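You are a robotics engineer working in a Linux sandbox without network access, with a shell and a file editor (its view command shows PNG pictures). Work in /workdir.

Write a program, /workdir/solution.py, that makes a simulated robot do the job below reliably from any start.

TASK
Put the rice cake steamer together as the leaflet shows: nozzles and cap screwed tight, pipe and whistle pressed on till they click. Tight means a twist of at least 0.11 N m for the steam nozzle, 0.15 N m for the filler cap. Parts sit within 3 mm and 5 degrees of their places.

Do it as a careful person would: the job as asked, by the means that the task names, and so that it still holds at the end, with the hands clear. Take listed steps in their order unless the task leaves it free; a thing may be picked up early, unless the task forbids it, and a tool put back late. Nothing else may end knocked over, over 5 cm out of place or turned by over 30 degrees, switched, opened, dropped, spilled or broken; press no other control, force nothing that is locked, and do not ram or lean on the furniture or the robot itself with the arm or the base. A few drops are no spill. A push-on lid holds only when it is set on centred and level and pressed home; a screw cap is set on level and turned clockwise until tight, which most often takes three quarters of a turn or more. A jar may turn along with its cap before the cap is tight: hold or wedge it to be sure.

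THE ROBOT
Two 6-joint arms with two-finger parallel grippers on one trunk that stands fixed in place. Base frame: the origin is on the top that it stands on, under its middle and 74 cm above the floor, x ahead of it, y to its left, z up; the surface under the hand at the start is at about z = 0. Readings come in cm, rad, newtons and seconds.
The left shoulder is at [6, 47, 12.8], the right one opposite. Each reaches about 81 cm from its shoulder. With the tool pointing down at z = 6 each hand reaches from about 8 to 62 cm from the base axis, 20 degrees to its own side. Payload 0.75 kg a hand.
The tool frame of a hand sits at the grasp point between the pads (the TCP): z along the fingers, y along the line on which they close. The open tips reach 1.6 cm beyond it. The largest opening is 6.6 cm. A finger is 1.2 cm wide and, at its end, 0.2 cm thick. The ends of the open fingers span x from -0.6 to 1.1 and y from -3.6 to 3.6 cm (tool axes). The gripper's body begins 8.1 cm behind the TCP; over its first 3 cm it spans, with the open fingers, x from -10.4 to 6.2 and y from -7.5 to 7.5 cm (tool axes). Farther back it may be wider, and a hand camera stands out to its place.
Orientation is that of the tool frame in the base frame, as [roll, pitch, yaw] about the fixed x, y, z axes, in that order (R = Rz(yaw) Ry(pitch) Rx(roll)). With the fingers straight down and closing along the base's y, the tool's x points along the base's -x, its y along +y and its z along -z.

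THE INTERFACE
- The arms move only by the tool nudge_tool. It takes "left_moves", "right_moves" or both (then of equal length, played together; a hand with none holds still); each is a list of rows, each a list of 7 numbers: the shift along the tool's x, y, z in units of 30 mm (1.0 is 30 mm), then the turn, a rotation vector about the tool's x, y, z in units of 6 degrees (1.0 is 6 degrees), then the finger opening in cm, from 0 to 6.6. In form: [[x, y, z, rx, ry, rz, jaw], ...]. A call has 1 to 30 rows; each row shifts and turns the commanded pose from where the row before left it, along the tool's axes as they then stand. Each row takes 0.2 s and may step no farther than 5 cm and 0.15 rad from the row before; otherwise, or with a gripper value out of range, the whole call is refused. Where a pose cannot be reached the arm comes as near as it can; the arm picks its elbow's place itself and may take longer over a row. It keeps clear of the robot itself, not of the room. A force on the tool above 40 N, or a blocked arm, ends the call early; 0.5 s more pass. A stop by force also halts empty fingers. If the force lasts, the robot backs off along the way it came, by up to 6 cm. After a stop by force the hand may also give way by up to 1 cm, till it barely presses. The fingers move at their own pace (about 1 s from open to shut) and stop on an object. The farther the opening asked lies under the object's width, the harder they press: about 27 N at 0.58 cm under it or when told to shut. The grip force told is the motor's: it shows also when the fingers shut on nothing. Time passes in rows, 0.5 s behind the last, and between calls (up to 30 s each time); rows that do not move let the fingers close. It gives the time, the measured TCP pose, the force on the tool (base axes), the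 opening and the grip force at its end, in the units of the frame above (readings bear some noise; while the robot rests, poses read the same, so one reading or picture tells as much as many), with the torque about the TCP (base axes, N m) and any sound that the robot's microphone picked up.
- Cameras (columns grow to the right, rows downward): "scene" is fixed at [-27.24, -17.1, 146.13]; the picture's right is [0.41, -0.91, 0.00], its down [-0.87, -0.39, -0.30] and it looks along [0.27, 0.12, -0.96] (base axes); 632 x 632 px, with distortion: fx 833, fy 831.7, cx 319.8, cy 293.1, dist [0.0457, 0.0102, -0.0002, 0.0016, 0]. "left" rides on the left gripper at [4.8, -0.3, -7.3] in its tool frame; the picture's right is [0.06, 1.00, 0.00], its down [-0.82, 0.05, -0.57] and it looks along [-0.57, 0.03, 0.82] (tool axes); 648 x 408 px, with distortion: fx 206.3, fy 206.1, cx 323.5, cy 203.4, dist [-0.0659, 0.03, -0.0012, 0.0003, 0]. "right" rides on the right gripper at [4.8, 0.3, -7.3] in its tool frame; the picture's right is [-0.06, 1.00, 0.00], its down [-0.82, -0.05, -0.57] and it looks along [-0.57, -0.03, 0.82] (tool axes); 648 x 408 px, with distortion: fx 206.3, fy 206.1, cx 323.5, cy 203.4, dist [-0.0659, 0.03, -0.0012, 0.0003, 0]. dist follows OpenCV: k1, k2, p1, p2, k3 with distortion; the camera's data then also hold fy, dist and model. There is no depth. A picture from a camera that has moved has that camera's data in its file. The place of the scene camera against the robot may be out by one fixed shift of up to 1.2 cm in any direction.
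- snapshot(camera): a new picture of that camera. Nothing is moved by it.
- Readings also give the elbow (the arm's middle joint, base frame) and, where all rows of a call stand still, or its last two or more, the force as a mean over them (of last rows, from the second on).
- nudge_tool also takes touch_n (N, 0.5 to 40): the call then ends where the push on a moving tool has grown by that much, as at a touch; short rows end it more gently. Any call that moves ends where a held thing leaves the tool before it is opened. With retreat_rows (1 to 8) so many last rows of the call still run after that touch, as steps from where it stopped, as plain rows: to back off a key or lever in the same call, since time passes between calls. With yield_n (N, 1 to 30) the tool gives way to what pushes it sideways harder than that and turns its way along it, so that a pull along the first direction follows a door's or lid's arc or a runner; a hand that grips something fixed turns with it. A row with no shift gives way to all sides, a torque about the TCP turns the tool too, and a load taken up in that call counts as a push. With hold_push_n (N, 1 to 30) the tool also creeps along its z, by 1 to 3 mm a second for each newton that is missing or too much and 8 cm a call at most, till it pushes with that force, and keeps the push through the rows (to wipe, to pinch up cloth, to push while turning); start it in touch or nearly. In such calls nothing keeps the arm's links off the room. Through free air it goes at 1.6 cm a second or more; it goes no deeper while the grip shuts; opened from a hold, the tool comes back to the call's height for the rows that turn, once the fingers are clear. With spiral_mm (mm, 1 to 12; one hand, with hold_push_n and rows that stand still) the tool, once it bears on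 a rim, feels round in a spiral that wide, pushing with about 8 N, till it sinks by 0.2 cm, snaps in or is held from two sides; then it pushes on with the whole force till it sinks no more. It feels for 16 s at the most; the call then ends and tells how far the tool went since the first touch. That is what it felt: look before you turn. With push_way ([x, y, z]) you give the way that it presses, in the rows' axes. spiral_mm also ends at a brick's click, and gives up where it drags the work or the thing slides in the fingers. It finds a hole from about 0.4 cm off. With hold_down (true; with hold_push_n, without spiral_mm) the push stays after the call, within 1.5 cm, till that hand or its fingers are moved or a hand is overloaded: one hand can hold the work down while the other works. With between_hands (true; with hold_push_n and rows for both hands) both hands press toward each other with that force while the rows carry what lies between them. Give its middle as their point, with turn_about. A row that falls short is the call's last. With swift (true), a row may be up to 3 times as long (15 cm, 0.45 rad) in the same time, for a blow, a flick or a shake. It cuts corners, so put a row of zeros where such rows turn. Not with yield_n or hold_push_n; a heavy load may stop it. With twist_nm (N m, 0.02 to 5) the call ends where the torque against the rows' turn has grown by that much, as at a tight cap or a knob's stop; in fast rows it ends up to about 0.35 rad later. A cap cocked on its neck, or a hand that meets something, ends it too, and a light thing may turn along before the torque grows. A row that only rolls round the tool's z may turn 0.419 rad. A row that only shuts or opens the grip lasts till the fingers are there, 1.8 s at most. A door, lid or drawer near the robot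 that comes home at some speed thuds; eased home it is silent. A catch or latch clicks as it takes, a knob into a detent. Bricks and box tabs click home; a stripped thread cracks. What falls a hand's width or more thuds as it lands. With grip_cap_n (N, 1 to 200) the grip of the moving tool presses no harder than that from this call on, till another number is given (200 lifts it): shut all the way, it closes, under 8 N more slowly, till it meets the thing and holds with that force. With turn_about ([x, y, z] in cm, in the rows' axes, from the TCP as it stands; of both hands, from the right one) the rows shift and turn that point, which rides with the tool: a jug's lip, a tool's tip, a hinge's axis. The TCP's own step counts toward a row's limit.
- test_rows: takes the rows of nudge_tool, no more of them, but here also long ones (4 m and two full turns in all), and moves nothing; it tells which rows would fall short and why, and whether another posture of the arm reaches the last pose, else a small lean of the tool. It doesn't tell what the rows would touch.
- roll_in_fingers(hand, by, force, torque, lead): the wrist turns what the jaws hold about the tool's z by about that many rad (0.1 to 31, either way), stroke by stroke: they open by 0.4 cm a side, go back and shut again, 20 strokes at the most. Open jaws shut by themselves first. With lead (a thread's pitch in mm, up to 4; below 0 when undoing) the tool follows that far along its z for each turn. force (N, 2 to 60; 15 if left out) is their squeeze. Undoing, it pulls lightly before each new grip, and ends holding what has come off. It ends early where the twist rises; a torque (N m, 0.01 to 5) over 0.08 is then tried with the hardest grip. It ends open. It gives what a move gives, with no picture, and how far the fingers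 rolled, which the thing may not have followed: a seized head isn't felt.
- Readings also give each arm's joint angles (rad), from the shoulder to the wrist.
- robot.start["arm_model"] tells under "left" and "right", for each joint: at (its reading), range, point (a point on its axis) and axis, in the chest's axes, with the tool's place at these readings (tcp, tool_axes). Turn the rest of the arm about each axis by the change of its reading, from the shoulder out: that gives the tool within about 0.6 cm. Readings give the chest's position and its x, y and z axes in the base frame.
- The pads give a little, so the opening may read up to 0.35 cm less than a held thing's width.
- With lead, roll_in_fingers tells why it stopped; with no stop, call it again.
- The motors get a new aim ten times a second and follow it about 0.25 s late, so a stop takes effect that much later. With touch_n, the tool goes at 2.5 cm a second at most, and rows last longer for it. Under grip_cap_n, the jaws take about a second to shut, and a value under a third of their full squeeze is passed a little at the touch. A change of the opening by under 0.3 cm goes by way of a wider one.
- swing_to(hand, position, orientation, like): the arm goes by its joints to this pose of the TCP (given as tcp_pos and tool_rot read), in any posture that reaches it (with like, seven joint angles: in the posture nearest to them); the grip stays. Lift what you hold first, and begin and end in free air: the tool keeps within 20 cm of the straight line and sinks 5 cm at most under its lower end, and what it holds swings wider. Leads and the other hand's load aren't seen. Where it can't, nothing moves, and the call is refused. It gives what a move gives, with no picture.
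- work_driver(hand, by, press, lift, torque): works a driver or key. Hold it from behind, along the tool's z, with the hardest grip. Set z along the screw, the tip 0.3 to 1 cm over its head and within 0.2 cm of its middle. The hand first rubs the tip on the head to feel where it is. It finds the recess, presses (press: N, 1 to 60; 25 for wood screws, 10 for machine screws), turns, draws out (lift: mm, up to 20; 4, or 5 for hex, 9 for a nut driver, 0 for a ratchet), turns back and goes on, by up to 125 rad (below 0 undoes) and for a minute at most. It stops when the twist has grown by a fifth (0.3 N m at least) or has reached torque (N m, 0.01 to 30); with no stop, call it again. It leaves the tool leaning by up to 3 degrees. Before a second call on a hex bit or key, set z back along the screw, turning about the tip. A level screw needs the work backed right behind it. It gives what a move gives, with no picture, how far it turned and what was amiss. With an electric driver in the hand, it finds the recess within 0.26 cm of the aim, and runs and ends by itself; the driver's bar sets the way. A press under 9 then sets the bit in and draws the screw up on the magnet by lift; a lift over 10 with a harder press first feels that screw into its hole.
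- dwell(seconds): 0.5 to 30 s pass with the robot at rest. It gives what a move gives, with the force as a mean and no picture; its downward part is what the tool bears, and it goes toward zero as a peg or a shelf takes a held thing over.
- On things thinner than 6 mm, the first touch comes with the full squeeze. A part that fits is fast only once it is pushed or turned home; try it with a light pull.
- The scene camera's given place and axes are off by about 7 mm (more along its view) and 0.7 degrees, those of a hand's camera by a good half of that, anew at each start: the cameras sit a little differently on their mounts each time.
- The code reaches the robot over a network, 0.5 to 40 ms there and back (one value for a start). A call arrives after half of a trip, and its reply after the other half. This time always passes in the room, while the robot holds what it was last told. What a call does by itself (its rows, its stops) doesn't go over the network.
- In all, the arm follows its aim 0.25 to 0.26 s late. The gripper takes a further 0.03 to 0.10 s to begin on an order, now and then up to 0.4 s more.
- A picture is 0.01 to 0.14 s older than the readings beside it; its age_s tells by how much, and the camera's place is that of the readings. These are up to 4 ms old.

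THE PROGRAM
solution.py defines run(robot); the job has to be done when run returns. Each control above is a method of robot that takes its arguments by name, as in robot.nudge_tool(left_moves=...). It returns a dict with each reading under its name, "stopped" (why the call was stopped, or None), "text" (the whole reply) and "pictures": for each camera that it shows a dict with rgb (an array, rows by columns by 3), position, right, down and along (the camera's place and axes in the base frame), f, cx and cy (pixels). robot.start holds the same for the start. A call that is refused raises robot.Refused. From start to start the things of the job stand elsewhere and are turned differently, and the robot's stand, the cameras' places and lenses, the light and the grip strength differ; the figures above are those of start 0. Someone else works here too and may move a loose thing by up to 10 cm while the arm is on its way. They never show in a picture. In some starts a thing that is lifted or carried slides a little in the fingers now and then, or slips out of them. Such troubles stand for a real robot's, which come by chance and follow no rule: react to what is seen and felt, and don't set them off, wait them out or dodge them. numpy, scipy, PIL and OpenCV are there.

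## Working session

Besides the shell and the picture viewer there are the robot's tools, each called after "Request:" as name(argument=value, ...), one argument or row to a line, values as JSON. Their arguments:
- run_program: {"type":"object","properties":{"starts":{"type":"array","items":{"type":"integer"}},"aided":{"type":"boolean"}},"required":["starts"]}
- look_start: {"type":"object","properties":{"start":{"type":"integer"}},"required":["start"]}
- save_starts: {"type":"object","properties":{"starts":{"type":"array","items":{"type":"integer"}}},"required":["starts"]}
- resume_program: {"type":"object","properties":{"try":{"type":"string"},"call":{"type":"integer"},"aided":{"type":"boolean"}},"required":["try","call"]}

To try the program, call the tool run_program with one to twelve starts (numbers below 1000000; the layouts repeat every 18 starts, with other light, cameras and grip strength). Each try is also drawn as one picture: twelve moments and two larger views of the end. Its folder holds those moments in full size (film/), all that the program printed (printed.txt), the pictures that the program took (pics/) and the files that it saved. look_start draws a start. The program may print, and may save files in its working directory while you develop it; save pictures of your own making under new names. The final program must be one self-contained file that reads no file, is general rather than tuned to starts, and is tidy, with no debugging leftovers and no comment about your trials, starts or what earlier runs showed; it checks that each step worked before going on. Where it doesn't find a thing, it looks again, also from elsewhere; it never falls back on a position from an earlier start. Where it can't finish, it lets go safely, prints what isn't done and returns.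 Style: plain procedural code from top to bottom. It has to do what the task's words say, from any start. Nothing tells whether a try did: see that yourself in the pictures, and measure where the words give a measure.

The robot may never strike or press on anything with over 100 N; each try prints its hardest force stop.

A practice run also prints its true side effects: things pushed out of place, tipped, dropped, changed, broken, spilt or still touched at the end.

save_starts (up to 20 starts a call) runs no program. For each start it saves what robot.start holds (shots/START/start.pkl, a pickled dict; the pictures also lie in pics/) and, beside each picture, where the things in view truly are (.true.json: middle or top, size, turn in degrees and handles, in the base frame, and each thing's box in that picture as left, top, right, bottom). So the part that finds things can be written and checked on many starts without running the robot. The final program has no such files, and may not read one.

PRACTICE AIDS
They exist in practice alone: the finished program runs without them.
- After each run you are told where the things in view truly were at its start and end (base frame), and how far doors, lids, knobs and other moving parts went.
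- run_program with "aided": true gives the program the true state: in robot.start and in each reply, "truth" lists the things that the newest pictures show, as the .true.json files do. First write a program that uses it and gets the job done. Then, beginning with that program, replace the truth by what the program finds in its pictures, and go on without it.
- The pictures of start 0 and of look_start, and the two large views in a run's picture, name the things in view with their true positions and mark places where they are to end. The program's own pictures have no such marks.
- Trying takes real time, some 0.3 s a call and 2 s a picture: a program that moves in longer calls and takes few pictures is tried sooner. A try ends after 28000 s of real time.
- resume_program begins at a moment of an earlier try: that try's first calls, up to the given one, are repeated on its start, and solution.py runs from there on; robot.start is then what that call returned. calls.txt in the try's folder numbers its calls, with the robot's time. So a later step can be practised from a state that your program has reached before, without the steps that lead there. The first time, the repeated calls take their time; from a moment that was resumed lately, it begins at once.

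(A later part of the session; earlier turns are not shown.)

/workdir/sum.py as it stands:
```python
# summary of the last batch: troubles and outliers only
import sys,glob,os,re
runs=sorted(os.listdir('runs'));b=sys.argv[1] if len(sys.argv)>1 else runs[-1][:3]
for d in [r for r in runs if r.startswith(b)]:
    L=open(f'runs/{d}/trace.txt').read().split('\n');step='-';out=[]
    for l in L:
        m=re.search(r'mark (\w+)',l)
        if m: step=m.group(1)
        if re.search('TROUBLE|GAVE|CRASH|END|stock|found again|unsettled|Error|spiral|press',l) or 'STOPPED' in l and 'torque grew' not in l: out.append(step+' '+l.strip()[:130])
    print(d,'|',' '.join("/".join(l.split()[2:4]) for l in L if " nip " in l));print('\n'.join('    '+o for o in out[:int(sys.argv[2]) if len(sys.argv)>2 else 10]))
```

```bash
cd /workdir && ls && wc -l src/*.py && python3 sum.py 033 | head -150
```

```text
build.py
calls.py
dev
e1.py
e2.py
e3.py
e4.py
held.py
mont.py
pics
runs
seg.sh
shapefit.py
shots
solution.py
src
src_v1
src_v2
stand.py
start0
sum.py
t1.py
t10.py
t11.py
t12.py
t13.py
t14.py
t15.py
t16.py
t2.py
t20.py
t21.py
t22.py
t23.py
t3.py
t30.py
t31.py
t32.py
t4.py
t40.py
t41.py
t42.py
t43.py
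t44.py
t45.py
t46.py
t47.py
t5.py
t50.py
t51.py
t52.py
t53.py
t54.py
t6.py
t7.py
t8.py
t9.py
tr.sh
tt.py
v
  191 src/a_base.py
  196 src/b_vision.py
  110 src/c_calib.py
  208 src/d_motion.py
  584 src/e_steps.py
 1289 total
033_start24 | FAILED/24 FAILED/24 4/0.34 7/0.3 11/0.39 2/0.39 7/0.39
    s1 90 TROUBLE the cap is not where it was
    s1 95 boiler found again [ 0.05 -0.  ]
    s1 110 stock: missing {'cap': 1} found [('cap', array([ 13.5, -30.6,   0.8]), np.float64(0.91))]
    s2 284   spiral [-0.05 -0.05 -0.02]
    s7 668   spiral [-0.01  0.04  0.  ] snap
    s8 685   STOPPED stopped in row 8 (left hand): the held thing left the tool; the commanded pose is now the
    s8 686 TROUBLE the left hand was stopped on its way
    s8 692 boiler found again [-0.01 -0.02]
    s8 708 stock: missing {'mould': 1} found []
    s8 729 stock: missing {'mould': 1} found []
033_start26 | 2/0.37 7/0.37 9/0.35 1/0.31 3/0.36
    s0 70   spiral [ 0.29 -0.35  0.86]
    s2 189   spiral [ 0.09 -0.02  0.  ]
    s3 285   spiral [-0.03 -0.04  0.03]
    s7 557   spiral [ 0.1  -0.05  0.01] snap
    s15 747 END real 2066 cpu 47
033_start27 | 4/0.4 3/0.54 4/0.33 8/0.39 5/0.52
    - 66 stock: missing {'mould': 1} found [('mould', array([11.6, 35.4,  0.8]), np.float64(0.99))]
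    s2 215   spiral [ 0.   -0.03 -0.03]
    s12 698 TROUBLE the lid is not where it was
    s12 703 boiler found again [-0.01 -0.05]
    s12 718 stock: missing {'lid': 1} found [('lid', array([25.5, 35.1,  0.8]), np.float64(1.68))]
    s15 814 END real 2035 cpu 50
033_start28 | 3/0.34 4/0.29 4/0.34 6/0.31 5/0.3
    - 66 stock: missing {'mould': 1} found [('mould', array([13.4, 35.8,  0.8]), np.float64(0.96))]
    s1 115   spiral [-0.09 -0.13  0.02]
    s4 362   STOPPED stopped in row 11 (right hand): the held thing left the tool; the commanded pose is now th
    s4 363 TROUBLE the right hand was stopped on its way
    s4 369 boiler found again [ 0.06 -0.02]
    s4 391 stock: missing {'nozzle': 1} found [('nozzle', array([ 11.4, -16.9,   0.8]), np.float64(0.42))]
    s7 599   spiral [-0.07 -0.03  0.  ] snap
    s11 698 boiler found again [-0.02  0.04]
    s12 715 TROUBLE the lid is not where it was
    s12 720 boiler found again [ 0.01 -0.01]
033_start29 | 6/0.36 12/0.35 5/0.31 10/0.31 12/0.33
    s0 96   spiral [ 0.46 -0.3   0.35]
    s8 640 boiler found again [-0.02  0.02]
    s15 820 END real 2043 cpu 52
033_start30 | 3/0.4 2/0.35 9/0.38 9/0.31 5/0.29
    s2 248 TROUBLE the nozzle is not where it was
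    s2 253 boiler found again [0.01 0.13]
    s2 268 stock: missing {'nozzle': 1} found [('nozzle', array([ 25.6, -27.1,   0.8]), np.float64(1.01))]
    s8 684 boiler found again [-0.1  -0.01]
    s8 690 boiler found again [-0.    0.01]
    s8 696 boiler found again [ 0.01 -0.02]
    s8 696 TROUBLE the place of the mould is not in sight
    s8 710 boiler found again [-0.14 -0.  ]
    s8 716 boiler found again [-0.01  0.02]
    s8 722 boiler found again [ 0.04 -0.03]
033_start32 | 5/0.37 6/0.36 5/0.46 5/0.46 10/0.36
    s7 570   spiral [-0.06  0.   -0.01] snap
    s15 761 END real 1995 cpu 52
033_start33 | 3/0.4 2/0.38 9/0.33 4/0.33 5/0.3
    - 66 stock: missing {'mould': 1} found [('mould', array([12.5, 35.8,  0.8]), np.float64(0.81))]
    s15 784 END real 1976 cpu 48
033_start34 | 8/0.36 5/0.36 8/0.38 0/0.41 4/0.48
    s0 74   spiral [ 0.4  -0.46  0.29]
    s3 342   spiral [ 0.01 -0.07 -0.02]
    s15 798 END real 2051 cpu 48
033_start35 | 1/0.37 4/0.4 6/0.37 4/0.36 3/0.39
    - 66 stock: missing {'mould': 1} found [('mould', array([11.6, 34.9,  0.8]), np.float64(0.67))]
    s15 771 END real 1996 cpu 46
033_start36 | 1/0.39 0/0.29 7/0.3 5/0.48 6/0.3
    s15 725 END real 1998 cpu 45
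033_start37 | 0/0.42 8/0.31 4/0.34 7/0.3 4/0.39
    s0 69   spiral [ 0.32 -0.55  0.45]
    s1 79 TROUBLE the cap is not where it was
    s1 84 boiler found again [ 0.12 -0.49]
    s1 99 stock: missing {'cap': 1} found [('cap', array([ 15.1, -28.8,   0.8]), np.float64(0.97))]
    s1 235 TROUBLE the cap does not get tight
    s1 240 boiler found again [ 0.15 -0.28]
    s1 348 TROUBLE the cap does not get tight
    s1 353 boiler found again [ 0.07 -0.17]
    s1 460 TROUBLE the cap does not get tight
    s1 465 boiler found again [ 0.01 -0.13]
```

```bash
cd /workdir && cat src/a_base.py src/b_vision.py
```

```text
"""Assembles the rice cake steamer in the order of its leaflet. Lengths are in cm."""
from itertools import product

import cv2
import numpy as np
from scipy.optimize import least_squares
from scipy.spatial.transform import Rotation

# Every part is a solid of revolution. wall: (radius, height) from the foot up; rims: the corners of
# the wall that show as a crease; tint: middle and spread of log(R/G) and log(G/B) in white light.
BRASS, STEEL = (0.25, 1.0, 0.2, 0.6), (0.0, 0.03, 0.13, 0.2)
SHAPES = {
    "ring": dict(wall=[(1.89, 0), (1.89, 0.48)], bore=1.35, rims=[1], tint=(0.95, 0.2, 0.4, 0.25)),
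    "cap": dict(wall=[(1.855, 0), (1.855, 1.98)], bore=0, rims=[1], tint=STEEL),
    "nozzle": dict(wall=[(1.96, 0), (1.96, 1.2), (1.46, 1.201), (1.46, 2.2), (1.21, 2.6)], bore=0, rims=[1, 4],
                   tint=BRASS),
    "pipe": dict(wall=[(0.625, 0), (0.625, 6.5)], bore=0.42, rims=[1], tint=(0.48, 0.52, 0.36, 0.42)),
    "whistle": dict(wall=[(1.08, 0), (1.08, 2.15), (0.49, 2.74)], bore=0.19, rims=[1, 2], tint=STEEL),
    "mould": dict(wall=[(2.04, 0), (2.04, 7.0)], bore=1.51, rims=[1], tint=(0.2, 0.55, 0.15, 0.3)),
    "lid": dict(wall=[(1.15, 0), (1.45, 0.799), (2.09, 0.8), (2.09, 1.17), (0.82, 1.35), (0.82, 2.95), (0.6, 3.1)],
                bore=0, rims=[3, 4], tint=(0.48, 0.33, 0.22, 0.22)),
    "neck": dict(wall=[(1.31, 0), (1.31, 1.38), (1.05, 1.74)], bore=1.04, rims=[], tint=STEEL),
    "ringed neck": dict(wall=[(1.89, 0), (1.89, 0.48), (1.31, 0.481), (1.31, 1.38), (1.05, 1.74)], bore=1.04, rims=[1],
                        tint=STEEL),
    "stud": dict(wall=[(0.49, 0), (0.49, 0.78), (0.39, 0.95)], bore=0, rims=[], tint=BRASS),
    "spigot": dict(wall=[(0.38, 0), (0.38, 1.1), (0.3, 1.3)], bore=0, rims=[], tint=BRASS),
}
MAT, DECK = 0.8, 8.42  # heights of the mats and of the boiler's top
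STUDS = [(-3.41, y) for y in (9.9, 3.3, -3.3, -9.9)]  # in the boiler's frame: x away from the robot
NECK, SPIGOT = (4.0, 6.6), (4.0, -6.6)
STOCK = {"right": dict(nozzle=4, ring=1, cap=1, whistle=1, pipe=1), "left": dict(mould=4, lid=4)}
# The leaflet's steps: part, place on the boiler, height of the part's foot above the boiler's top.
JOB = ([("ring", NECK, 0), ("cap", NECK, 0.5)] + [("nozzle", stud, 0) for stud in STUDS]
       + [("pipe", SPIGOT, 0), ("whistle", SPIGOT, 5.4)]
       + [("mould", stud, 1.17) for stud in STUDS[::-1]] + [("lid", stud, 7.37) for stud in STUDS[::-1]])
THREADS = {"cap": (0.6, 0.15), "nozzle": (0.45, 0.11)}  # depth of the thread, twist that counts as tight (N m)
CLICKING = ("pipe", "whistle")
SNUG = ("ring", "cap", "nozzle", "pipe", "whistle")
# How the fingers take a part: radius there, height of their tips above its foot, force.
GRIPS = {"ring": (1.88, 0.12, 25), "cap": (1.87, 0.6, 20), "nozzle": (1.95, 0.35, 20), "pipe": (0.65, 3.5, 40),
         "whistle": (1.08, 0.5, 40), "mould": (2.04, 4.6, 15), "lid": (0.86, 1.65, 12)}
JOINTS = [0, 1, 3, 4, 5, 6]
STIFFNESS = np.array([43, 265, 227, 10.4, 37, 10.4])  # of the joints, N m a radian

inv, norm = np.linalg.inv, np.linalg.norm
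arms = {}
world = {}


class Trouble(Exception):
    """A step did not work out."""


# ---------------------------------------------------------------- geometry

def turn(vector):
    return cv2.Rodrigues(np.asarray(vector, float))[0]


def turn_of(R):
    return Rotation.from_matrix(R).as_rotvec()


def frame(position, R=np.eye(3)):
    T = np.eye(4)
    T[:3, :3], T[:3, 3] = R, position
    return T


def apply(T, points):
    return np.asarray(points) @ T[:3, :3].T + T[:3, 3]


def squared(columns):
    """The rotation matrix nearest to three rounded axes."""
    u, _, vt = np.linalg.svd(np.array(columns).T)
    return u @ vt


def planar(x, y, angle):
    return frame([x, y, 0], turn([0, 0, angle]))


def raised(pose, by):
    return frame([0, 0, by]) @ pose


def pointing(yaw, lean=0):
    """Fingers down, the camera looking towards yaw, and the tips swung that way by lean (degrees)."""
    return turn([0, 0, np.radians(yaw)]) @ turn([0, -np.radians(lean), 0]) @ np.diag([-1.0, 1.0, -1.0])


def height(kind):
    return SHAPES[kind]["wall"][-1][1]


def radius(kind):
    return max(r for r, _ in SHAPES[kind]["wall"])


def foot_of(thing):
    return apply(world["boiler"], thing["at"]) if "at" in thing else thing["foot"]


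def stack(seat):
    """What stands on the boiler at a place, from the bottom up."""
    return [fitting for fitting in world["fittings"] if norm(fitting["at"][:2] - seat[:2]) < 1]


def in_sight():
    """The uppermost thing at each place on the boiler."""
    return [fitting for fitting in world["fittings"] if fitting is stack(fitting["at"])[-1]]


# ---------------------------------------------------------------- kinematics

def forward(arm, q):
    """Tool pose of the nominal arm, with each joint's axis and a point on it."""
    T, axes, points = np.eye(4), [], []
    for axis, point, angle in zip(arm["axes"], arm["points"], q - arm["at"]):
        axes.append(T[:3, :3] @ axis)
        points.append(apply(T, point))
        R = turn(axis * angle)
        T = T @ frame(point - R @ point, R)
    return T @ arm["tool"], np.array(axes), np.array(points)


def inverse(arm, goal, q):
    for _ in range(40):
        T, axes, points = forward(arm, q)
        error = np.r_[goal[:3, 3] - T[:3, 3], 20 * turn_of(goal[:3, :3] @ T[:3, :3].T)]
        if abs(error).max() < 1e-4:
            break
        J = np.c_[np.cross(axes, T[:3, 3] - points), 20 * axes].T
        q = q + np.clip(np.linalg.solve(J.T @ J + 0.01 * np.eye(6), J.T @ error), -0.3, 0.3)
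    return q


def true_tool(arm, q):
    """arm['errors'] holds six joint offsets, the shift of the base, and the camera's shift and turn."""
    return arm["base"] @ frame(arm["errors"][6:9]) @ forward(arm, q + arm["errors"][:6])[0]


def true_mount(arm):
    return arm["mount"] @ frame(arm["errors"][9:12], turn(arm["errors"][12:]))


def joints_for(arm, pose, near):
    offsets = arm["errors"][:6]
    return inverse(arm, frame(-arm["errors"][6:9]) @ inv(arm["base"]) @ pose, near + offsets) - offsets


def note(reply):
    """Takes the readings of a reply over."""
    for hand, arm in arms.items():
        R = Rotation.from_euler("xyz", reply[hand + "_tool_rot"]).as_matrix()
        arm["read"] = frame(reply[hand + "_tcp_pos"], R)
        arm["q"] = inverse(arm, arm["read"], np.array(reply[hand + "_joint angles"])[JOINTS])
        arm["width"] = reply[hand + "_grip_width"]
    world["heard"] += reply.get("heard") or ""
    return reply


def call(control, **arguments):
    try:
        return getattr(world["robot"], control)(**arguments)
    except world["robot"].Refused as refusal:
        raise Trouble("the robot refused: %s" % refusal)


def camera_pose(picture):
    return frame(picture["position"], squared([picture["right"], picture["down"], picture["along"]]))


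def set_up(robot):
    world.update(robot=robot, boiler=None, parts=[], heard="", busy="right",
                 fittings=[dict(kind="stud", at=np.r_[place, DECK]) for place in STUDS]
                 + [dict(kind="neck", at=np.r_[NECK, DECK]), dict(kind="spigot", at=np.r_[SPIGOT, DECK])])
    chest = np.array(robot.start["chest position"]) * [0, 0, 1]
    for hand, side in (("right", -1), ("left", 1)):
        model = robot.start["arm_model"][hand]
        axes = np.array(model["axis"])[JOINTS]
        arms[hand] = dict(hand=hand, side=side, axes=axes / norm(axes, axis=1)[:, None],
                          points=np.array(model["point"])[JOINTS] + chest, at=np.array(model["at"])[JOINTS],
                          range=np.array(model["range"])[JOINTS],
                          tool=frame(model["tcp"] + chest, squared(model["tool_axes"])),
                          errors=np.zeros(15), base=np.eye(4), white=np.ones(3), bias=np.zeros(6), jaw=6.6, held=None)
    note(robot.start)
    for hand, arm in arms.items():
        arm["aim"], arm["clockwise"] = arm["read"], np.sign(arm["axes"][5] @ arm["tool"][:3, 2])
        arm["mount"] = inv(arm["read"]) @ camera_pose(robot.start["pictures"][hand])


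# ---------------------------------------------------------------- seeing

NARROW, WIDE = (2.5, 1.5, 1.25), (6, 3, 1.5, 1.25)  # how far to look for edges, round by round (pixels)


def pixels(view, points):
    X = apply(view["to_camera"], points)
    depth = np.maximum(X[..., 2], 0.5)
    x, y = np.clip(X[..., 0] / depth, -3, 3), np.clip(X[..., 1] / depth, -3, 3)
    k1, k2, p1, p2, k3 = view["dist"]
    r2 = x * x + y * y
    gain = 1 + r2 * (k1 + r2 * (k2 + r2 * k3))
    return np.stack([view["f"] * (x * gain + 2 * p1 * x * y + p2 * (r2 + 2 * x * x)) + view["cx"],
                     view["fy"] * (y * gain + p1 * (r2 + 2 * y * y) + 2 * p2 * x * y) + view["cy"]], -1)


def sample(image, uv, how=cv2.INTER_LINEAR):
    count = uv.size // 2
    grid = np.resize(uv.astype(np.float32), (count // 256 + 1, 256, 2))
    values = cv2.remap(image, grid, None, how).reshape(-1, *image.shape[2:])
    return values[:count].reshape(*uv.shape[:-1], *image.shape[2:])


def circle(r, z, count):
    angle = np.linspace(0, 2 * np.pi, count, endpoint=False)
    return np.c_[r * np.cos(angle), r * np.sin(angle), np.full(count, z)]


def finger(side, width):
    """Corners of one finger in the tool frame."""
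    layers = [(1.55, -0.15, 0.9, 0.15), (-3, -0.9, 1.9, 1.85), (-6, -1.5, 2.4, 3.4)]
    return np.array([[x, side * (width / 2 + out), z] for z, back, front, thick in layers
                     for x in (back, front) for out in (0, thick)])


def blot(view, points, mask):
    hull = cv2.convexHull(pixels(view, points).astype(np.int32))
    cv2.fillConvexPoly(mask, hull, 0)
    cv2.polylines(mask, [hull], True, 0, 7)


def develop(arm, view):
    """Gives a picture its calibrated pose, colour layers and the mask of what the fingers leave free."""
    view["tool"] = true_tool(arm, view["q"])
    view["eye"] = view["tool"] @ true_mount(arm)
    view["to_camera"] = inv(view["eye"])
    R, G, B = cv2.split(view["rgb"] / arm["white"].astype(np.float32))
    view["layers"] = np.dstack([(R + G + B) / 5, (R - G) * 1.2, (R + G) / 2 - B])
    view["tint"] = np.dstack([np.log((R + 6) / (G + 6)), np.log((G + 6) / (B + 6)), view["rgb"].max(2)])
    view["free"] = np.zeros(R.shape, np.uint8)
    view["free"][3:-3, 3:-3] = 1
    for side in (-1, 1):
        blot(view, apply(view["tool"], finger(side, view["width"])), view["free"])
    return view


def look(arm):
    view = dict(call("snapshot", camera=arm["hand"])["pictures"][arm["hand"]])
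    view.update(q=inverse(arm, camera_pose(view) @ inv(arm["mount"]), arm["q"]), width=arm["width"])
    return develop(arm, view)


def outline(kind, eye):
    """Points and tangents of the edges of a part that show from eye, all in the part's frame."""
    shape = SHAPES[kind]
    wall, bore, top = np.array(shape["wall"]), shape["bore"], height(kind)
    rims = [(r, z, k in shape["rims"]) for k, (r, z) in enumerate(wall)] + [(bore, top, True)] * (bore > 0)
    points, tangents, creases = [], [], []
    for r, z, crease in rims:
        points.append(circle(r, z, int(14 + 24 * r)))
        tangents.append(np.cross([0, 0, 1 / r], points[-1]))
        creases += [crease] * len(points[-1])
    for (r0, z0), (r1, z1) in zip(wall, wall[1:]):
        cosine = (r0 + (r1 - r0) / (z1 - z0) * (eye[2] - z0)) / (norm(eye[:2]) + 1e-6)
        if z1 - z0 > 0.25 and abs(cosine) < 1:
            count = int(1 + 4 * (z1 - z0))
            for angle in np.arctan2(eye[1], eye[0]) + np.arccos(cosine) * np.array([1, -1]):
                A, B = (np.array([r * np.cos(angle), r * np.sin(angle), z]) for r, z in ((r0, z0), (r1, z1)))
                points.append(A + (np.arange(count)[:, None] + 0.5) / count * (B - A))
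                tangents.append(np.tile((B - A) / norm(B - A), (count, 1)))
                creases += [False] * count
    points, tangents = np.vstack(points), np.vstack(tangents)
    sight = (points - eye) / norm(points - eye, axis=1)[:, None]
    steps = np.geomspace(0.06, 7, 22)
    X = points[:, None] + np.r_[-steps, steps][:, None] * sight[:, None]
    r, z = np.hypot(X[..., 0], X[..., 1]), X[..., 2]
    solid = (z > 0.005) & (z < top - 0.005) & (r < np.interp(z, wall[:, 1], wall[:, 0]) - 0.005) & (r > bore * 1.01)
    shows = ~solid[:, :22].any(1) & (~solid[:, 22:].any(1) | creases)
    return points[shows], tangents[shows]


def contour(view, kind, pose):
    """The outline of a part at pose: its points in the part's frame, their pixels and normals."""
    points, tangents = outline(kind, apply(inv(pose), view["eye"][:3, 3]))
    uv = pixels(view, apply(pose, points))
    along = pixels(view, apply(pose, points + 0.02 * tangents)) - uv
    return points, uv, along[:, ::-1] * [1, -1] / (norm(along, axis=1)[:, None] + 1e-9)


def tinted(view, kind, pose, shifts):
    """The share of a part's body that has its colour, for each shift of the pose."""
    shape = SHAPES[kind]
    wall = np.array(shape["wall"])
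    body = np.vstack([circle(0.6 * np.interp(z, wall[:, 1], wall[:, 0]) + 0.4 * shape["bore"], z, 8)
                      for z in np.array([0.2, 0.55, 0.9]) * height(kind)])
    uv = pixels(view, apply(pose, body) + shifts[:, None])
    tint, free = sample(view["tint"], uv), sample(view["free"], uv)
    trust = np.clip(tint[..., 2:] / 150, 0.45, 1)  # shade has a colour of its own
    off = ((trust * (tint[..., :2] - shape["tint"][:2]) / shape["tint"][2:]) ** 2).sum(-1)
    return (np.maximum(1 / (1 + off ** 2), 0.4 * (tint[..., 2] > 250)) * free).sum(1) / np.maximum(free.sum(1), 10)


def nearest_edges(view, uv, normals, reach):
    """Distance along each normal to the likeliest edge, and that edge's strength."""
    steps = np.arange(-reach - 1, reach + 1.01, 0.25)
    line = uv[:, None] + steps[:, None] * normals[:, None]
    along = normals[:, None, ::-1] * [1, -1]
    profile = sum(sample(view["layers"], line + k * along, cv2.INTER_CUBIC) for k in (-0.8, 0, 0.8)) / 3
    slope, steps = norm(profile[:, 6:] - profile[:, :-6], axis=2), steps[4:-4]
    before, here, after = slope[:, :-2], slope[:, 1:-1], slope[:, 2:]
    merit = ((here >= after) & (here > before)) * np.sqrt(here) * np.exp(-0.5 * (steps / reach) ** 2)
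    best = np.arange(len(uv)), merit.argmax(1)
    shift = 0.125 * (before - after) / np.minimum(before - 2 * here + after, -1e-6)
    return steps[best[1]] + np.clip(shift[best], -0.2, 0.2), here[best] * (merit[best] > 0)


def fit(view, kind, pose, slack, reaches=NARROW):
    """Moves a part's pose onto the edges in the picture. slack: how far it may shift and turn along and
    about its own axes. Returns the pose, the share of its free outline that met an edge, and the free share."""
    middle = frame([0, 0, height(kind) / 2])
    first, change = pose @ middle, np.zeros(6)
    for reach in reaches:
        points, uv, normals = contour(view, kind, pose)
        free = sample(view["free"], uv, cv2.INTER_NEAREST) > 0
        if free.sum() < 12:
            return pose, 0, 0
        points, uv, normals = points[free], uv[free], normals[free]
        gaps, strength = nearest_edges(view, uv, normals, reach)
        nudged = [pose @ middle @ frame(d[:3], turn(d[3:])) @ inv(middle) for d in 1e-3 * np.eye(6)]
        J = np.array([((pixels(view, apply(T, points)) - uv) * normals).sum(1) for T in nudged]).T * 1e3 * slack
        step = np.zeros(6)
        for _ in range(4):
            miss = gaps - J @ step
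            weight = strength / (strength + 15) / (1 + (2 * miss / reach) ** 2)
            step = np.linalg.solve((J.T * weight) @ J + np.eye(6), (J.T * weight) @ gaps - change)
        change += step
        pose = first @ frame((change * slack)[:3], turn((change * slack)[3:])) @ inv(middle)
    tolerance = np.hypot(0.75, 0.03 * view["f"] / norm((pose @ middle - view["eye"])[:3, 3]))
    return pose, np.mean(strength / (strength + 6) / (1 + (miss / tolerance) ** 2)), free.mean()


def best_shift(view, kind, pose, shifts):
    """Of the given shifts, the one that lays a part's colour and outline best on the picture."""
    colour = tinted(view, kind, pose, shifts)
    if colour.max() < 0.3:
        return None
    shifts, colour = shifts[colour >= 0.3], colour[colour >= 0.3]
    points, _, normals = contour(view, kind, pose)
    thin = 1 + len(points) // 60
    uv, normals = pixels(view, apply(pose, points[::thin]) + shifts[:, None]), 1.3 * normals[::thin]
    across, along = (norm(sample(view["layers"], uv + d) - sample(view["layers"], uv - d), axis=2)
                     for d in (normals, normals[:, ::-1] * [1, -1]))
    free = sample(view["free"], uv, cv2.INTER_NEAREST)
    edge = (free * (across - along) / (across + along + 15)).sum(1) / np.maximum(free.sum(1), 0.7 * len(normals))
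    return shifts[np.argmax(edge * np.sqrt(colour))] if edge.max() > 0.15 else None


def grid(span, step):
    ticks = np.arange(-np.floor(span / step), span / step + 1e-6) * step
    return np.array([[x, y, 0] for x in ticks for y in ticks])


def locate(view, kind, near, span=1.5):
    """Foot and quality of an upright part within span of a place, or None."""
    shift = best_shift(view, kind, frame(near), grid(span, norm(near - view["eye"][:3, 3]) / view["f"] * 1.6))
    if shift is None:
        return None
    pose, quality, free = fit(view, kind, frame(near + shift), np.array([1, 1, 0, 0, 0, 0]))
    colour = tinted(view, kind, pose, np.zeros((1, 3)))[0]
    return (pose[:3, 3], quality, free, colour) if quality > 0.3 and free > 0.6 and colour > 0.3 else None


def detect(view, kind, z, span=24):
    """Feet of all upright parts of a kind that stand at height z in the picture, the clearest first."""
    tiles = grid(span, 3) + np.r_[view["eye"][:2, 3], z]
    tiles = tiles[norm(tiles - view["eye"][:3, 3], axis=1) < 36]
    tiles = tiles[sample(view["free"], pixels(view, tiles + [0, 0, height(kind) / 2]), cv2.INTER_NEAREST) > 0]
    tiles = tiles[tinted(view, kind, np.eye(4), (tiles[:, None] + grid(1.5, 0.5)).reshape(-1, 3))
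                  .reshape(len(tiles), -1).max(1) > 0.25] if len(tiles) else tiles
    found = []
    for hit in sorted(filter(None, (locate(view, kind, tile, 1.6) for tile in tiles)), key=lambda hit: -hit[1]):
        if all(norm(hit[0] - other[0]) > 1.6 * radius(kind) for other in found):
            found.append(hit)
    return found
```

```bash
cd /workdir && cat src/c_calib.py src/d_motion.py
```

```text
# ---------------------------------------------------------------- finding the boiler, calibrating

def match_boiler(view, stretch):
    """Finds the pattern of the boiler's fittings anywhere in a picture whose scale may be out by stretch.
    Returns the boiler's pose and the pairs of fitting and seen foot, or None."""
    fittings = in_sight()
    seen = {}
    for fitting in fittings:
        key = fitting["kind"], round(fitting["at"][2], 1)
        seen[key] = seen.get(key) or detect(view, *key)[:9]
    pairs = [(k, *hit[:2]) for k, f in enumerate(fittings) for hit in seen[f["kind"], round(f["at"][2], 1)]]
    index, quality = np.array([p[0] for p in pairs]), np.array([p[2] for p in pairs])
    model = np.array([complex(*fittings[k]["at"][:2]) for k in index])
    found = np.array([complex(*p[1][:2]) for p in pairs])
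    best = (0, None)
    for i, j in zip(*np.nonzero(index[:, None] < index)):
        factor = (found[j] - found[i]) / (model[j] - model[i])
        if abs(abs(factor) - 1) < stretch and abs(np.angle(factor)) < 0.9:
            origin = found[i] - factor * model[i]
            merit = quality * np.maximum(1 - (abs(origin + factor * model - found) / (0.3 + 4 * stretch)) ** 2, 0)
            chosen = [np.argmax(merit * (index == k)) for k in set(index[merit > 0])]
            if len(chosen) >= 3 and np.ptp(model[chosen].real) > 1 and merit[chosen].sum() > max(best[0], 1.5):
                best = merit[chosen].sum(), (planar(origin.real, origin.imag, np.angle(factor)),
                                             [(fittings[index[n]], pairs[n][1]) for n in chosen])
    return best[1]


def sighting(view, thing, foot):
    return view, thing, pixels(view, foot + [0, 0, height(thing["kind"]) / 2])


def adjust(arm, sightings, parts):
    """Fits the arm's errors, the boiler's pose and the places of the parts to all sightings at once.
    Returns what is left over, in pixels."""
    spread = np.r_[np.radians([1, 3, 3, 3, 3, 3]), 0.7, 0.4, 0.12, 0.4, 0.4, 0.4, np.radians([0.5, 0.5, 0.5])]
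    views = list({id(view): view for view, _, _ in sightings}.values())

    def misses(x):
        arm["errors"], world["boiler"] = x[:15] * spread, planar(*x[15:18])
        for part, place in zip(parts, x[18:].reshape(-1, 2)):
            part["foot"] = np.r_[place, part["foot"][2]]
        for view in views:
            view["to_camera"] = inv(true_tool(arm, view["q"]) @ true_mount(arm))
        return np.ravel([sighting(view, thing, foot_of(thing))[2] - uv for view, thing, uv in sightings])

    B = world["boiler"]
    x = np.concatenate([arm["errors"] / spread, B[:2, 3], [np.arctan2(B[1, 0], B[0, 0])]]
                       + [part["foot"][:2] for part in parts])
    for scale in (5, 1.5, 0.6):
        weight = 1 / np.sqrt(1 + (misses(x) / scale) ** 2) if scale < 5 else 1
        x = least_squares(lambda x: np.r_[misses(x) * weight, 0.3 * x[:15]], x, loss="soft_l1", ftol=1e-3).x
    left = norm(misses(x).reshape(-1, 2), axis=1)
    for view in views:
        develop(arm, view)
    return left


def gather(views, stock, levels, apart, known=()):
    """The parts that several pictures agree on, to within apart; stock names each kind and how many to look for."""
    clusters = []
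    for kind, level in ((kind, level) for kind in stock for level in levels(kind)):
        for foot, quality, *_ in (hit for view in views for hit in detect(view, kind, level)):
            same = [c for c in clusters if c["kind"] == kind and c["foot"][2] == level and norm(c["foot"] - foot) < apart]
            if same:
                same[0]["merit"] += quality ** 3
            elif on_boiler(foot) == (level == DECK):
                clusters.append(dict(kind=kind, foot=np.r_[foot[:2], level], merit=quality ** 3))
    parts = []
    for cluster in sorted(clusters, key=lambda c: -c["merit"]):
        if (cluster["merit"] > 0.2 and sum(p["kind"] == cluster["kind"] for p in parts) < stock[cluster["kind"]]
                and all(norm((foot_of(p) - cluster["foot"])[:2]) > 2 for p in [*parts, *known])):
            parts.append(cluster)
    return parts


def on_boiler(point):
    return bool((abs(apply(inv(world["boiler"]), point)[:2]) < [7.5, 13.5]).all())


def sight_all(views, things):
    return [sighting(view, thing, hit[0]) for view in views for thing in things
            if norm(foot_of(thing) - view["eye"][:3, 3]) < 36
            for hit in [locate(view, thing["kind"], foot_of(thing), 0.6)] if hit and hit[1] > 0.42 and hit[2] > 0.85]


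def solve_survey(arm, mat_views, boiler_views, stock):
    """Calibrates an arm from its survey pictures. Returns the loose parts, or None if they disagree."""
    views = mat_views + boiler_views
    colours = np.vstack([view["rgb"][:160:4, ::4].reshape(-1, 3) for view in views]).astype(float)
    colours = colours[(colours.min(1) > np.percentile(colours.min(1), 60)) & (colours.max(1) < 245)]
    arm["white"] = np.median(colours / colours[:, 1:2], axis=0)
    matches = [(view, match_boiler(develop(arm, view), 0.15)) for view in boiler_views]
    matches = [(view, *match) for view, match in matches if match]
    if len(matches) < 3:
        return None
    middle = np.median([pose[:2, 3] for _, pose, _ in matches], axis=0)
    matches = sorted((m for m in matches if norm(m[1][:2, 3] - middle) < 5), key=lambda m: -len(m[2]))
    if len(matches) < 3:
        return None
    world["boiler"] = matches[0][1]
    adjust(arm, [sighting(view, *pair) for view, _, pairs in matches for pair in pairs], [])
    parts = gather([develop(arm, view) for view in mat_views], stock, lambda kind: [MAT + 0.8 * (kind == "ring")], 1.0)
    for _ in range(2):
        sightings = sight_all([develop(arm, view) for view in views], world["fittings"] + parts)
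        parts = [part for part in parts if any(thing is part for _, thing, _ in sightings)]
        left = adjust(arm, sightings, parts)
    trace("calibrated", np.percentile(left, [50, 90]), len(left), np.degrees(arm["errors"][:6]))
    return parts if np.sum(left < 1) > 25 else None


# ---------------------------------------------------------------- moving

YAWS = np.arange(-180, 180, 6)


def tool_now(arm):
    return true_tool(arm, arm["q"])


def reach_of(arm, pose):
    """The vector from the shoulder to the wrist."""
    return apply(inv(arm["base"]) @ pose, [0, 0, -20]) - arm["points"][1]


def posture(arm, pose):
    """Joint readings for a tool pose, elbow up and the wrist not wound round."""
    wrist = reach_of(arm, pose)
    q = np.array([np.arctan2(wrist[1], wrist[0]) * arm["axes"][0][2], 0, 1.6, 0, 1.4, 0])
    T, axes, _ = forward(arm, q)
    D = T[:3, :3].T @ pose[:3, :3]
    q[5] = np.arctan2(D[1, 0] - D[0, 1], D[0, 0] + D[1, 1]) * (axes[5] @ T[:3, 2])
    return joints_for(arm, pose, q)


def lead(arm, q, way, push):
    """How far each joint's command must run ahead of it: against sag, against friction if it is to move
    the given way, and to push down with so many newtons."""
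    T, axes, points = forward(arm, q)
    lever = norm((T[:3, 3] - points[0])[:2])
    sag = np.radians([0, 0.029 * lever - 0.22, 0.4, 0, 0, 0])
    friction = np.radians([0.15, 0.5 + 0.0113 * lever, 0.4, 0.2, 0.25, 0.25])
    load = -push * np.cross(axes, T[:3, 3] - points)[:, 2] / 100
    return arm["bias"] - sag + way * friction + load / STIFFNESS


def aim_afresh(arm):
    """Makes the commanded pose known again by giving it outright."""
    pose = forward(arm, arm["q"] + lead(arm, arm["q"], 0, 0))[0]
    arm["aim"] = arm["read"]
    note(call("swing_to", hand=arm["hand"], position=pose[:3, 3].tolist(),
              orientation=Rotation.from_matrix(pose[:3, :3]).as_euler("xyz").tolist()))
    arm["aim"] = pose


def send(arm, commands, **options):
    """Plays a list of commanded joint angles, one or more rows each."""
    rows = []
    for q in commands:
        start, end = arm["aim"], forward(arm, q)[0]
        shift, swing = end[:3, 3] - start[:3, 3], turn_of(start[:3, :3].T @ end[:3, :3])
        count = 1 + int(max(norm(shift) / 4.8, norm(swing) / 0.145))
        for k in range(count):
            local = (start[:3, :3] @ turn(swing * k / count)).T @ shift
            rows.append([*(local / count / 3).tolist(), *(np.degrees(swing) / count / 6).tolist(), float(arm["jaw"])])
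        arm["aim"] = end
    for k in range(0, len(rows), 30):
        reply = note(call("nudge_tool", **{arm["hand"] + "_moves": rows[k:k + 30]}, **options))
        if "out of reach" in reply["text"]:
            reply["stopped"] = "out of reach"
        if reply["stopped"]:
            trace("  STOPPED", reply["stopped"][:90])
            aim_afresh(arm)
            break
    return reply


def line(arm, q0, q1, count):
    """Tool poses on the straight line between two postures, turning as the joints would."""
    start, end = true_tool(arm, q0)[:3, 3], true_tool(arm, q1)[:3, 3]
    return [frame(start + s * (end - start), true_tool(arm, q0 + s * (q1 - q0))[:3, :3])
            for s in np.arange(1, count + 1) / count]


def move(arm, *goals, pace=2.5, push=0, **options):
    """Straight lines through the goals at pace cm a row, with sag and friction allowed for."""
    q, commands = arm["q"], []
    for goal in goals:
        q1 = posture(arm, goal)
        if norm(true_tool(arm, q1) - goal) > 0.5 or (q1 != np.clip(q1, *arm["range"].T)).any():
            raise Trouble("a place is out of the %s hand's reach" % arm["hand"])
        length = max(norm(goal[:3, 3] - true_tool(arm, q)[:3, 3]) / pace, abs(q1 - q).max() / 0.13)
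        count = 1 + int(length)
        for pose in line(arm, q, q1, count):
            before, q = q, joints_for(arm, pose, q)
            way = np.sign(q - before) * (abs(q - before) > 5e-4 / count)
            commands.append(q + lead(arm, q, way, push))
    commands += [commands[-1], q + lead(arm, q, way * (push > 0), push)]
    reply = send(arm, commands, **options)
    arm["miss"] = (q - arm["q"]) * (way != 0)
    return reply


def go(arm, *goals, **options):
    stopped = move(arm, *goals, **options)["stopped"]
    if stopped:
        raise Trouble("the %s hand was stopped on its way" % arm["hand"])


def settle(arm, goal, across=0.06, along=0.12, pace=1.2):
    """Goes to a pose in free air and corrects until the tool is within the given distances of it."""
    for attempt in range(8):
        go(arm, goal, pace=pace)
        now = tool_now(arm)
        off, tilt = now[:3, 3] - goal[:3, 3], norm(np.cross(now[:3, 2], goal[:3, 2]))
        arm["bias"] = arm["bias"] + 0.5 * np.clip(arm["miss"], -0.015, 0.015)
        slack = 1 + attempt / 4
        if norm(off[:2]) < across * slack and abs(off[2]) < along * slack and tilt < 0.012 * slack:
            return
    trace("  unsettled", off, np.degrees(tilt))
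    if norm(off) > 0.5:
        raise Trouble("the hand does not get to its place")


def dip(arm, depth):
    """Sinks by the shoulder alone: the other joints stay stuck in their friction, so the tool does not drift."""
    q, command = arm["q"], inverse(arm, arm["aim"], arm["q"])
    T, axes, points = forward(arm, q)
    angle = -depth / np.cross(axes[1], T[:3, 3] - points[1])[2]
    first = max(command[1], q[1] + lead(arm, q, np.sign(angle), 0)[1], key=lambda start: start * angle)
    return send(arm, [np.r_[command[0], first + share * angle, command[2:]] for share in (0, 0.2, 0.4, 0.6, 0.8, 1, 1, 1)])


def set_jaw(arm, opening, force=200):
    arm["jaw"] = opening
    rows = [[0, 0, 0, 0, 0, 0, float(opening)]] * 3
    return note(call("nudge_tool", **{arm["hand"] + "_moves": rows}, grip_cap_n=force))


def hand_points(arm, opening):
    """Points on the fingers, the rail, both camera blocks and the held part, in the tool frame."""
    points = [finger(-1, opening), finger(1, opening), (finger(-1, opening)[:4] * 2 + finger(-1, opening)[4:8]) / 3,
              (finger(1, opening)[:4] * 2 + finger(1, opening)[4:8]) / 3,
              [[x, y, -8.1] for x in (-3.2, 3.2) for y in (-7.5, -5, -2.5, 0, 2.5, 5, 7.5)],
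              [[x, y, -6.7] for x in (4, 6.3) for y in (-1.5, 1.5)],
              [[x, y, z] for x in (-7, -10.4) for y in (-2.3, 2.3) for z in (-10.5, -15)]]
    if arm["held"]:
        part = arm["held"]
        points += [apply(part["grip"], circle(radius(part["kind"]), z, 8)) for z in (0, height(part["kind"]))]
    return np.vstack(points)


def gaps(arm, poses, opening, ignore=()):
    """For each pose, how far the hand is from being out of reach, from the robot and from each thing around."""
    shape = hand_points(arm, opening)
    points = np.array([apply(pose, shape) for pose in poses])
    posts = [(0, 0, 5, 9), (-1, 0, 3.5, 60)]
    for other in arms.values():
        posts += [(*other["points"][0][:2], 10, 3), (*other["points"][0][:2], 5.5, 15)]
    posts += [(*foot_of(t)[:2], radius(t["kind"]), foot_of(t)[2] + height(t["kind"]))
              for t in world["parts"] + world["fittings"] if t is not arm["held"] and not any(t is i for i in ignore)]
    posts = np.array(posts)
    x, y, z = np.moveaxis(points, 2, 0)
    things = np.maximum(norm(points[:, :, None, :2] - posts[:, :2], axis=3) - posts[:, 2], z[..., None] - posts[:, 3])
    boiler = (abs(apply(inv(world["boiler"]), points)) - [7.5, 15.5, DECK]).max(2).min(1)
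    leaflet = np.max([33 + 0.25 * z - x, abs(y) - 36, z - 25], axis=0).min(1)
    reach = [min(59.5 - norm(w), norm(w[:2]) - 7) for w in (reach_of(arm, pose) for pose in poses)]
    return np.c_[reach, things.min(1), boiler + [1.5 * on_boiler(pose[:3, 3]) for pose in poses], leaflet]


def travel(arm, goal):
    """Up, across and down to a pose, no higher and no farther round than it takes to keep clear of everything."""
    start = tool_now(arm)
    direct = [start] + line(arm, arm["q"], posture(arm, goal), 16)
    best = None
    for up, down, aside in sorted(product(range(0, 21, 2), range(0, 21, 2), (0, 5, 10, -5)),
                                  key=lambda way: way[0] + way[1] + 2 * abs(way[2])):
        path = [frame([aside * (1 - abs(k / 8 - 1)), 0, up + (down - up) * k / 16]) @ T for k, T in enumerate(direct)]
        free = gaps(arm, path, max(arm["width"], arm["jaw"]))
        cost = np.sum(np.maximum(2 - free, 0) ** 2 + 30 * np.maximum(0.3 - free, 0)) + 0.1 * (up + down + 2 * abs(aside))
        if best is None or cost < best[0]:
            best = cost, free.min(), [path[0]] * (up > 0) + [path[8]] * (aside != 0) + [path[16]] * (down > 0)
        if free.min() > 2:
            break
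    trace("  travel", goal[:3, 3].round(1), "room %.1f" % best[1], len(best[2])) if best[1] < 1.2 else 0
    if best[1] < -0.8:
        raise Trouble("the %s hand has no free way" % arm["hand"])
    go(arm, *best[2], goal)


def allowed(arm, poses, margin=0.8):
    """Whether the robot itself can take the hand through the poses, and a margin nearer to its shoulder."""
    inward = -reach_of(arm, poses[-1]) * [1, 1, 0]
    spare = frame(margin * (inward / norm(inward) - [0, 0, 1])) @ poses[-1]
    path = line(arm, arm["q"], posture(arm, raised(poses[0], 4)), 3)[:2] + list(poses) + [spare]
    aims = [arm["aim"]] + [forward(arm, posture(arm, pose))[0] for pose in path]
    steps = [inv(a) @ b for a, b in zip(aims, aims[1:])]
    rows = [[*(D[:3, 3] / 3).tolist(), *(np.degrees(turn_of(D[:3, :3])) / 6).tolist(), float(arm["jaw"])] for D in steps]
    text = call("test_rows", **{arm["hand"] + "_moves": rows})["text"]
    return not any("row %d" % k in text for k in range(3, len(rows) + 1))


def best_yaw(arm, poses_for, opening, ignore, yaws, margin=0.8):
    """The yaw at which the poses leave most room and are easy on the wrist, or None if none will do."""
    ranked = []
    for yaw in yaws:
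        poses = poses_for(yaw)
        q = posture(arm, poses[0])
        free = gaps(arm, poses, opening, ignore).min()
        if free > -0.3 and abs(q[5]) < 2.85 and abs(q[4]) > 0.35 and q[2] < 3.0:
            cramped = max(0, 18 - norm(reach_of(arm, poses[0])[:2]))
            ranked.append((min(free, 1.5) - 0.2 * abs(q[5]) - 0.3 * abs(q[3]) - 0.1 * cramped, yaw, free))
    for _, yaw, free in sorted(ranked, reverse=True):
        if allowed(arm, poses_for(yaw), margin):
            trace("  yaw", yaw, "room %.1f" % free) if free < 1 else 0
            return yaw
    return None
```

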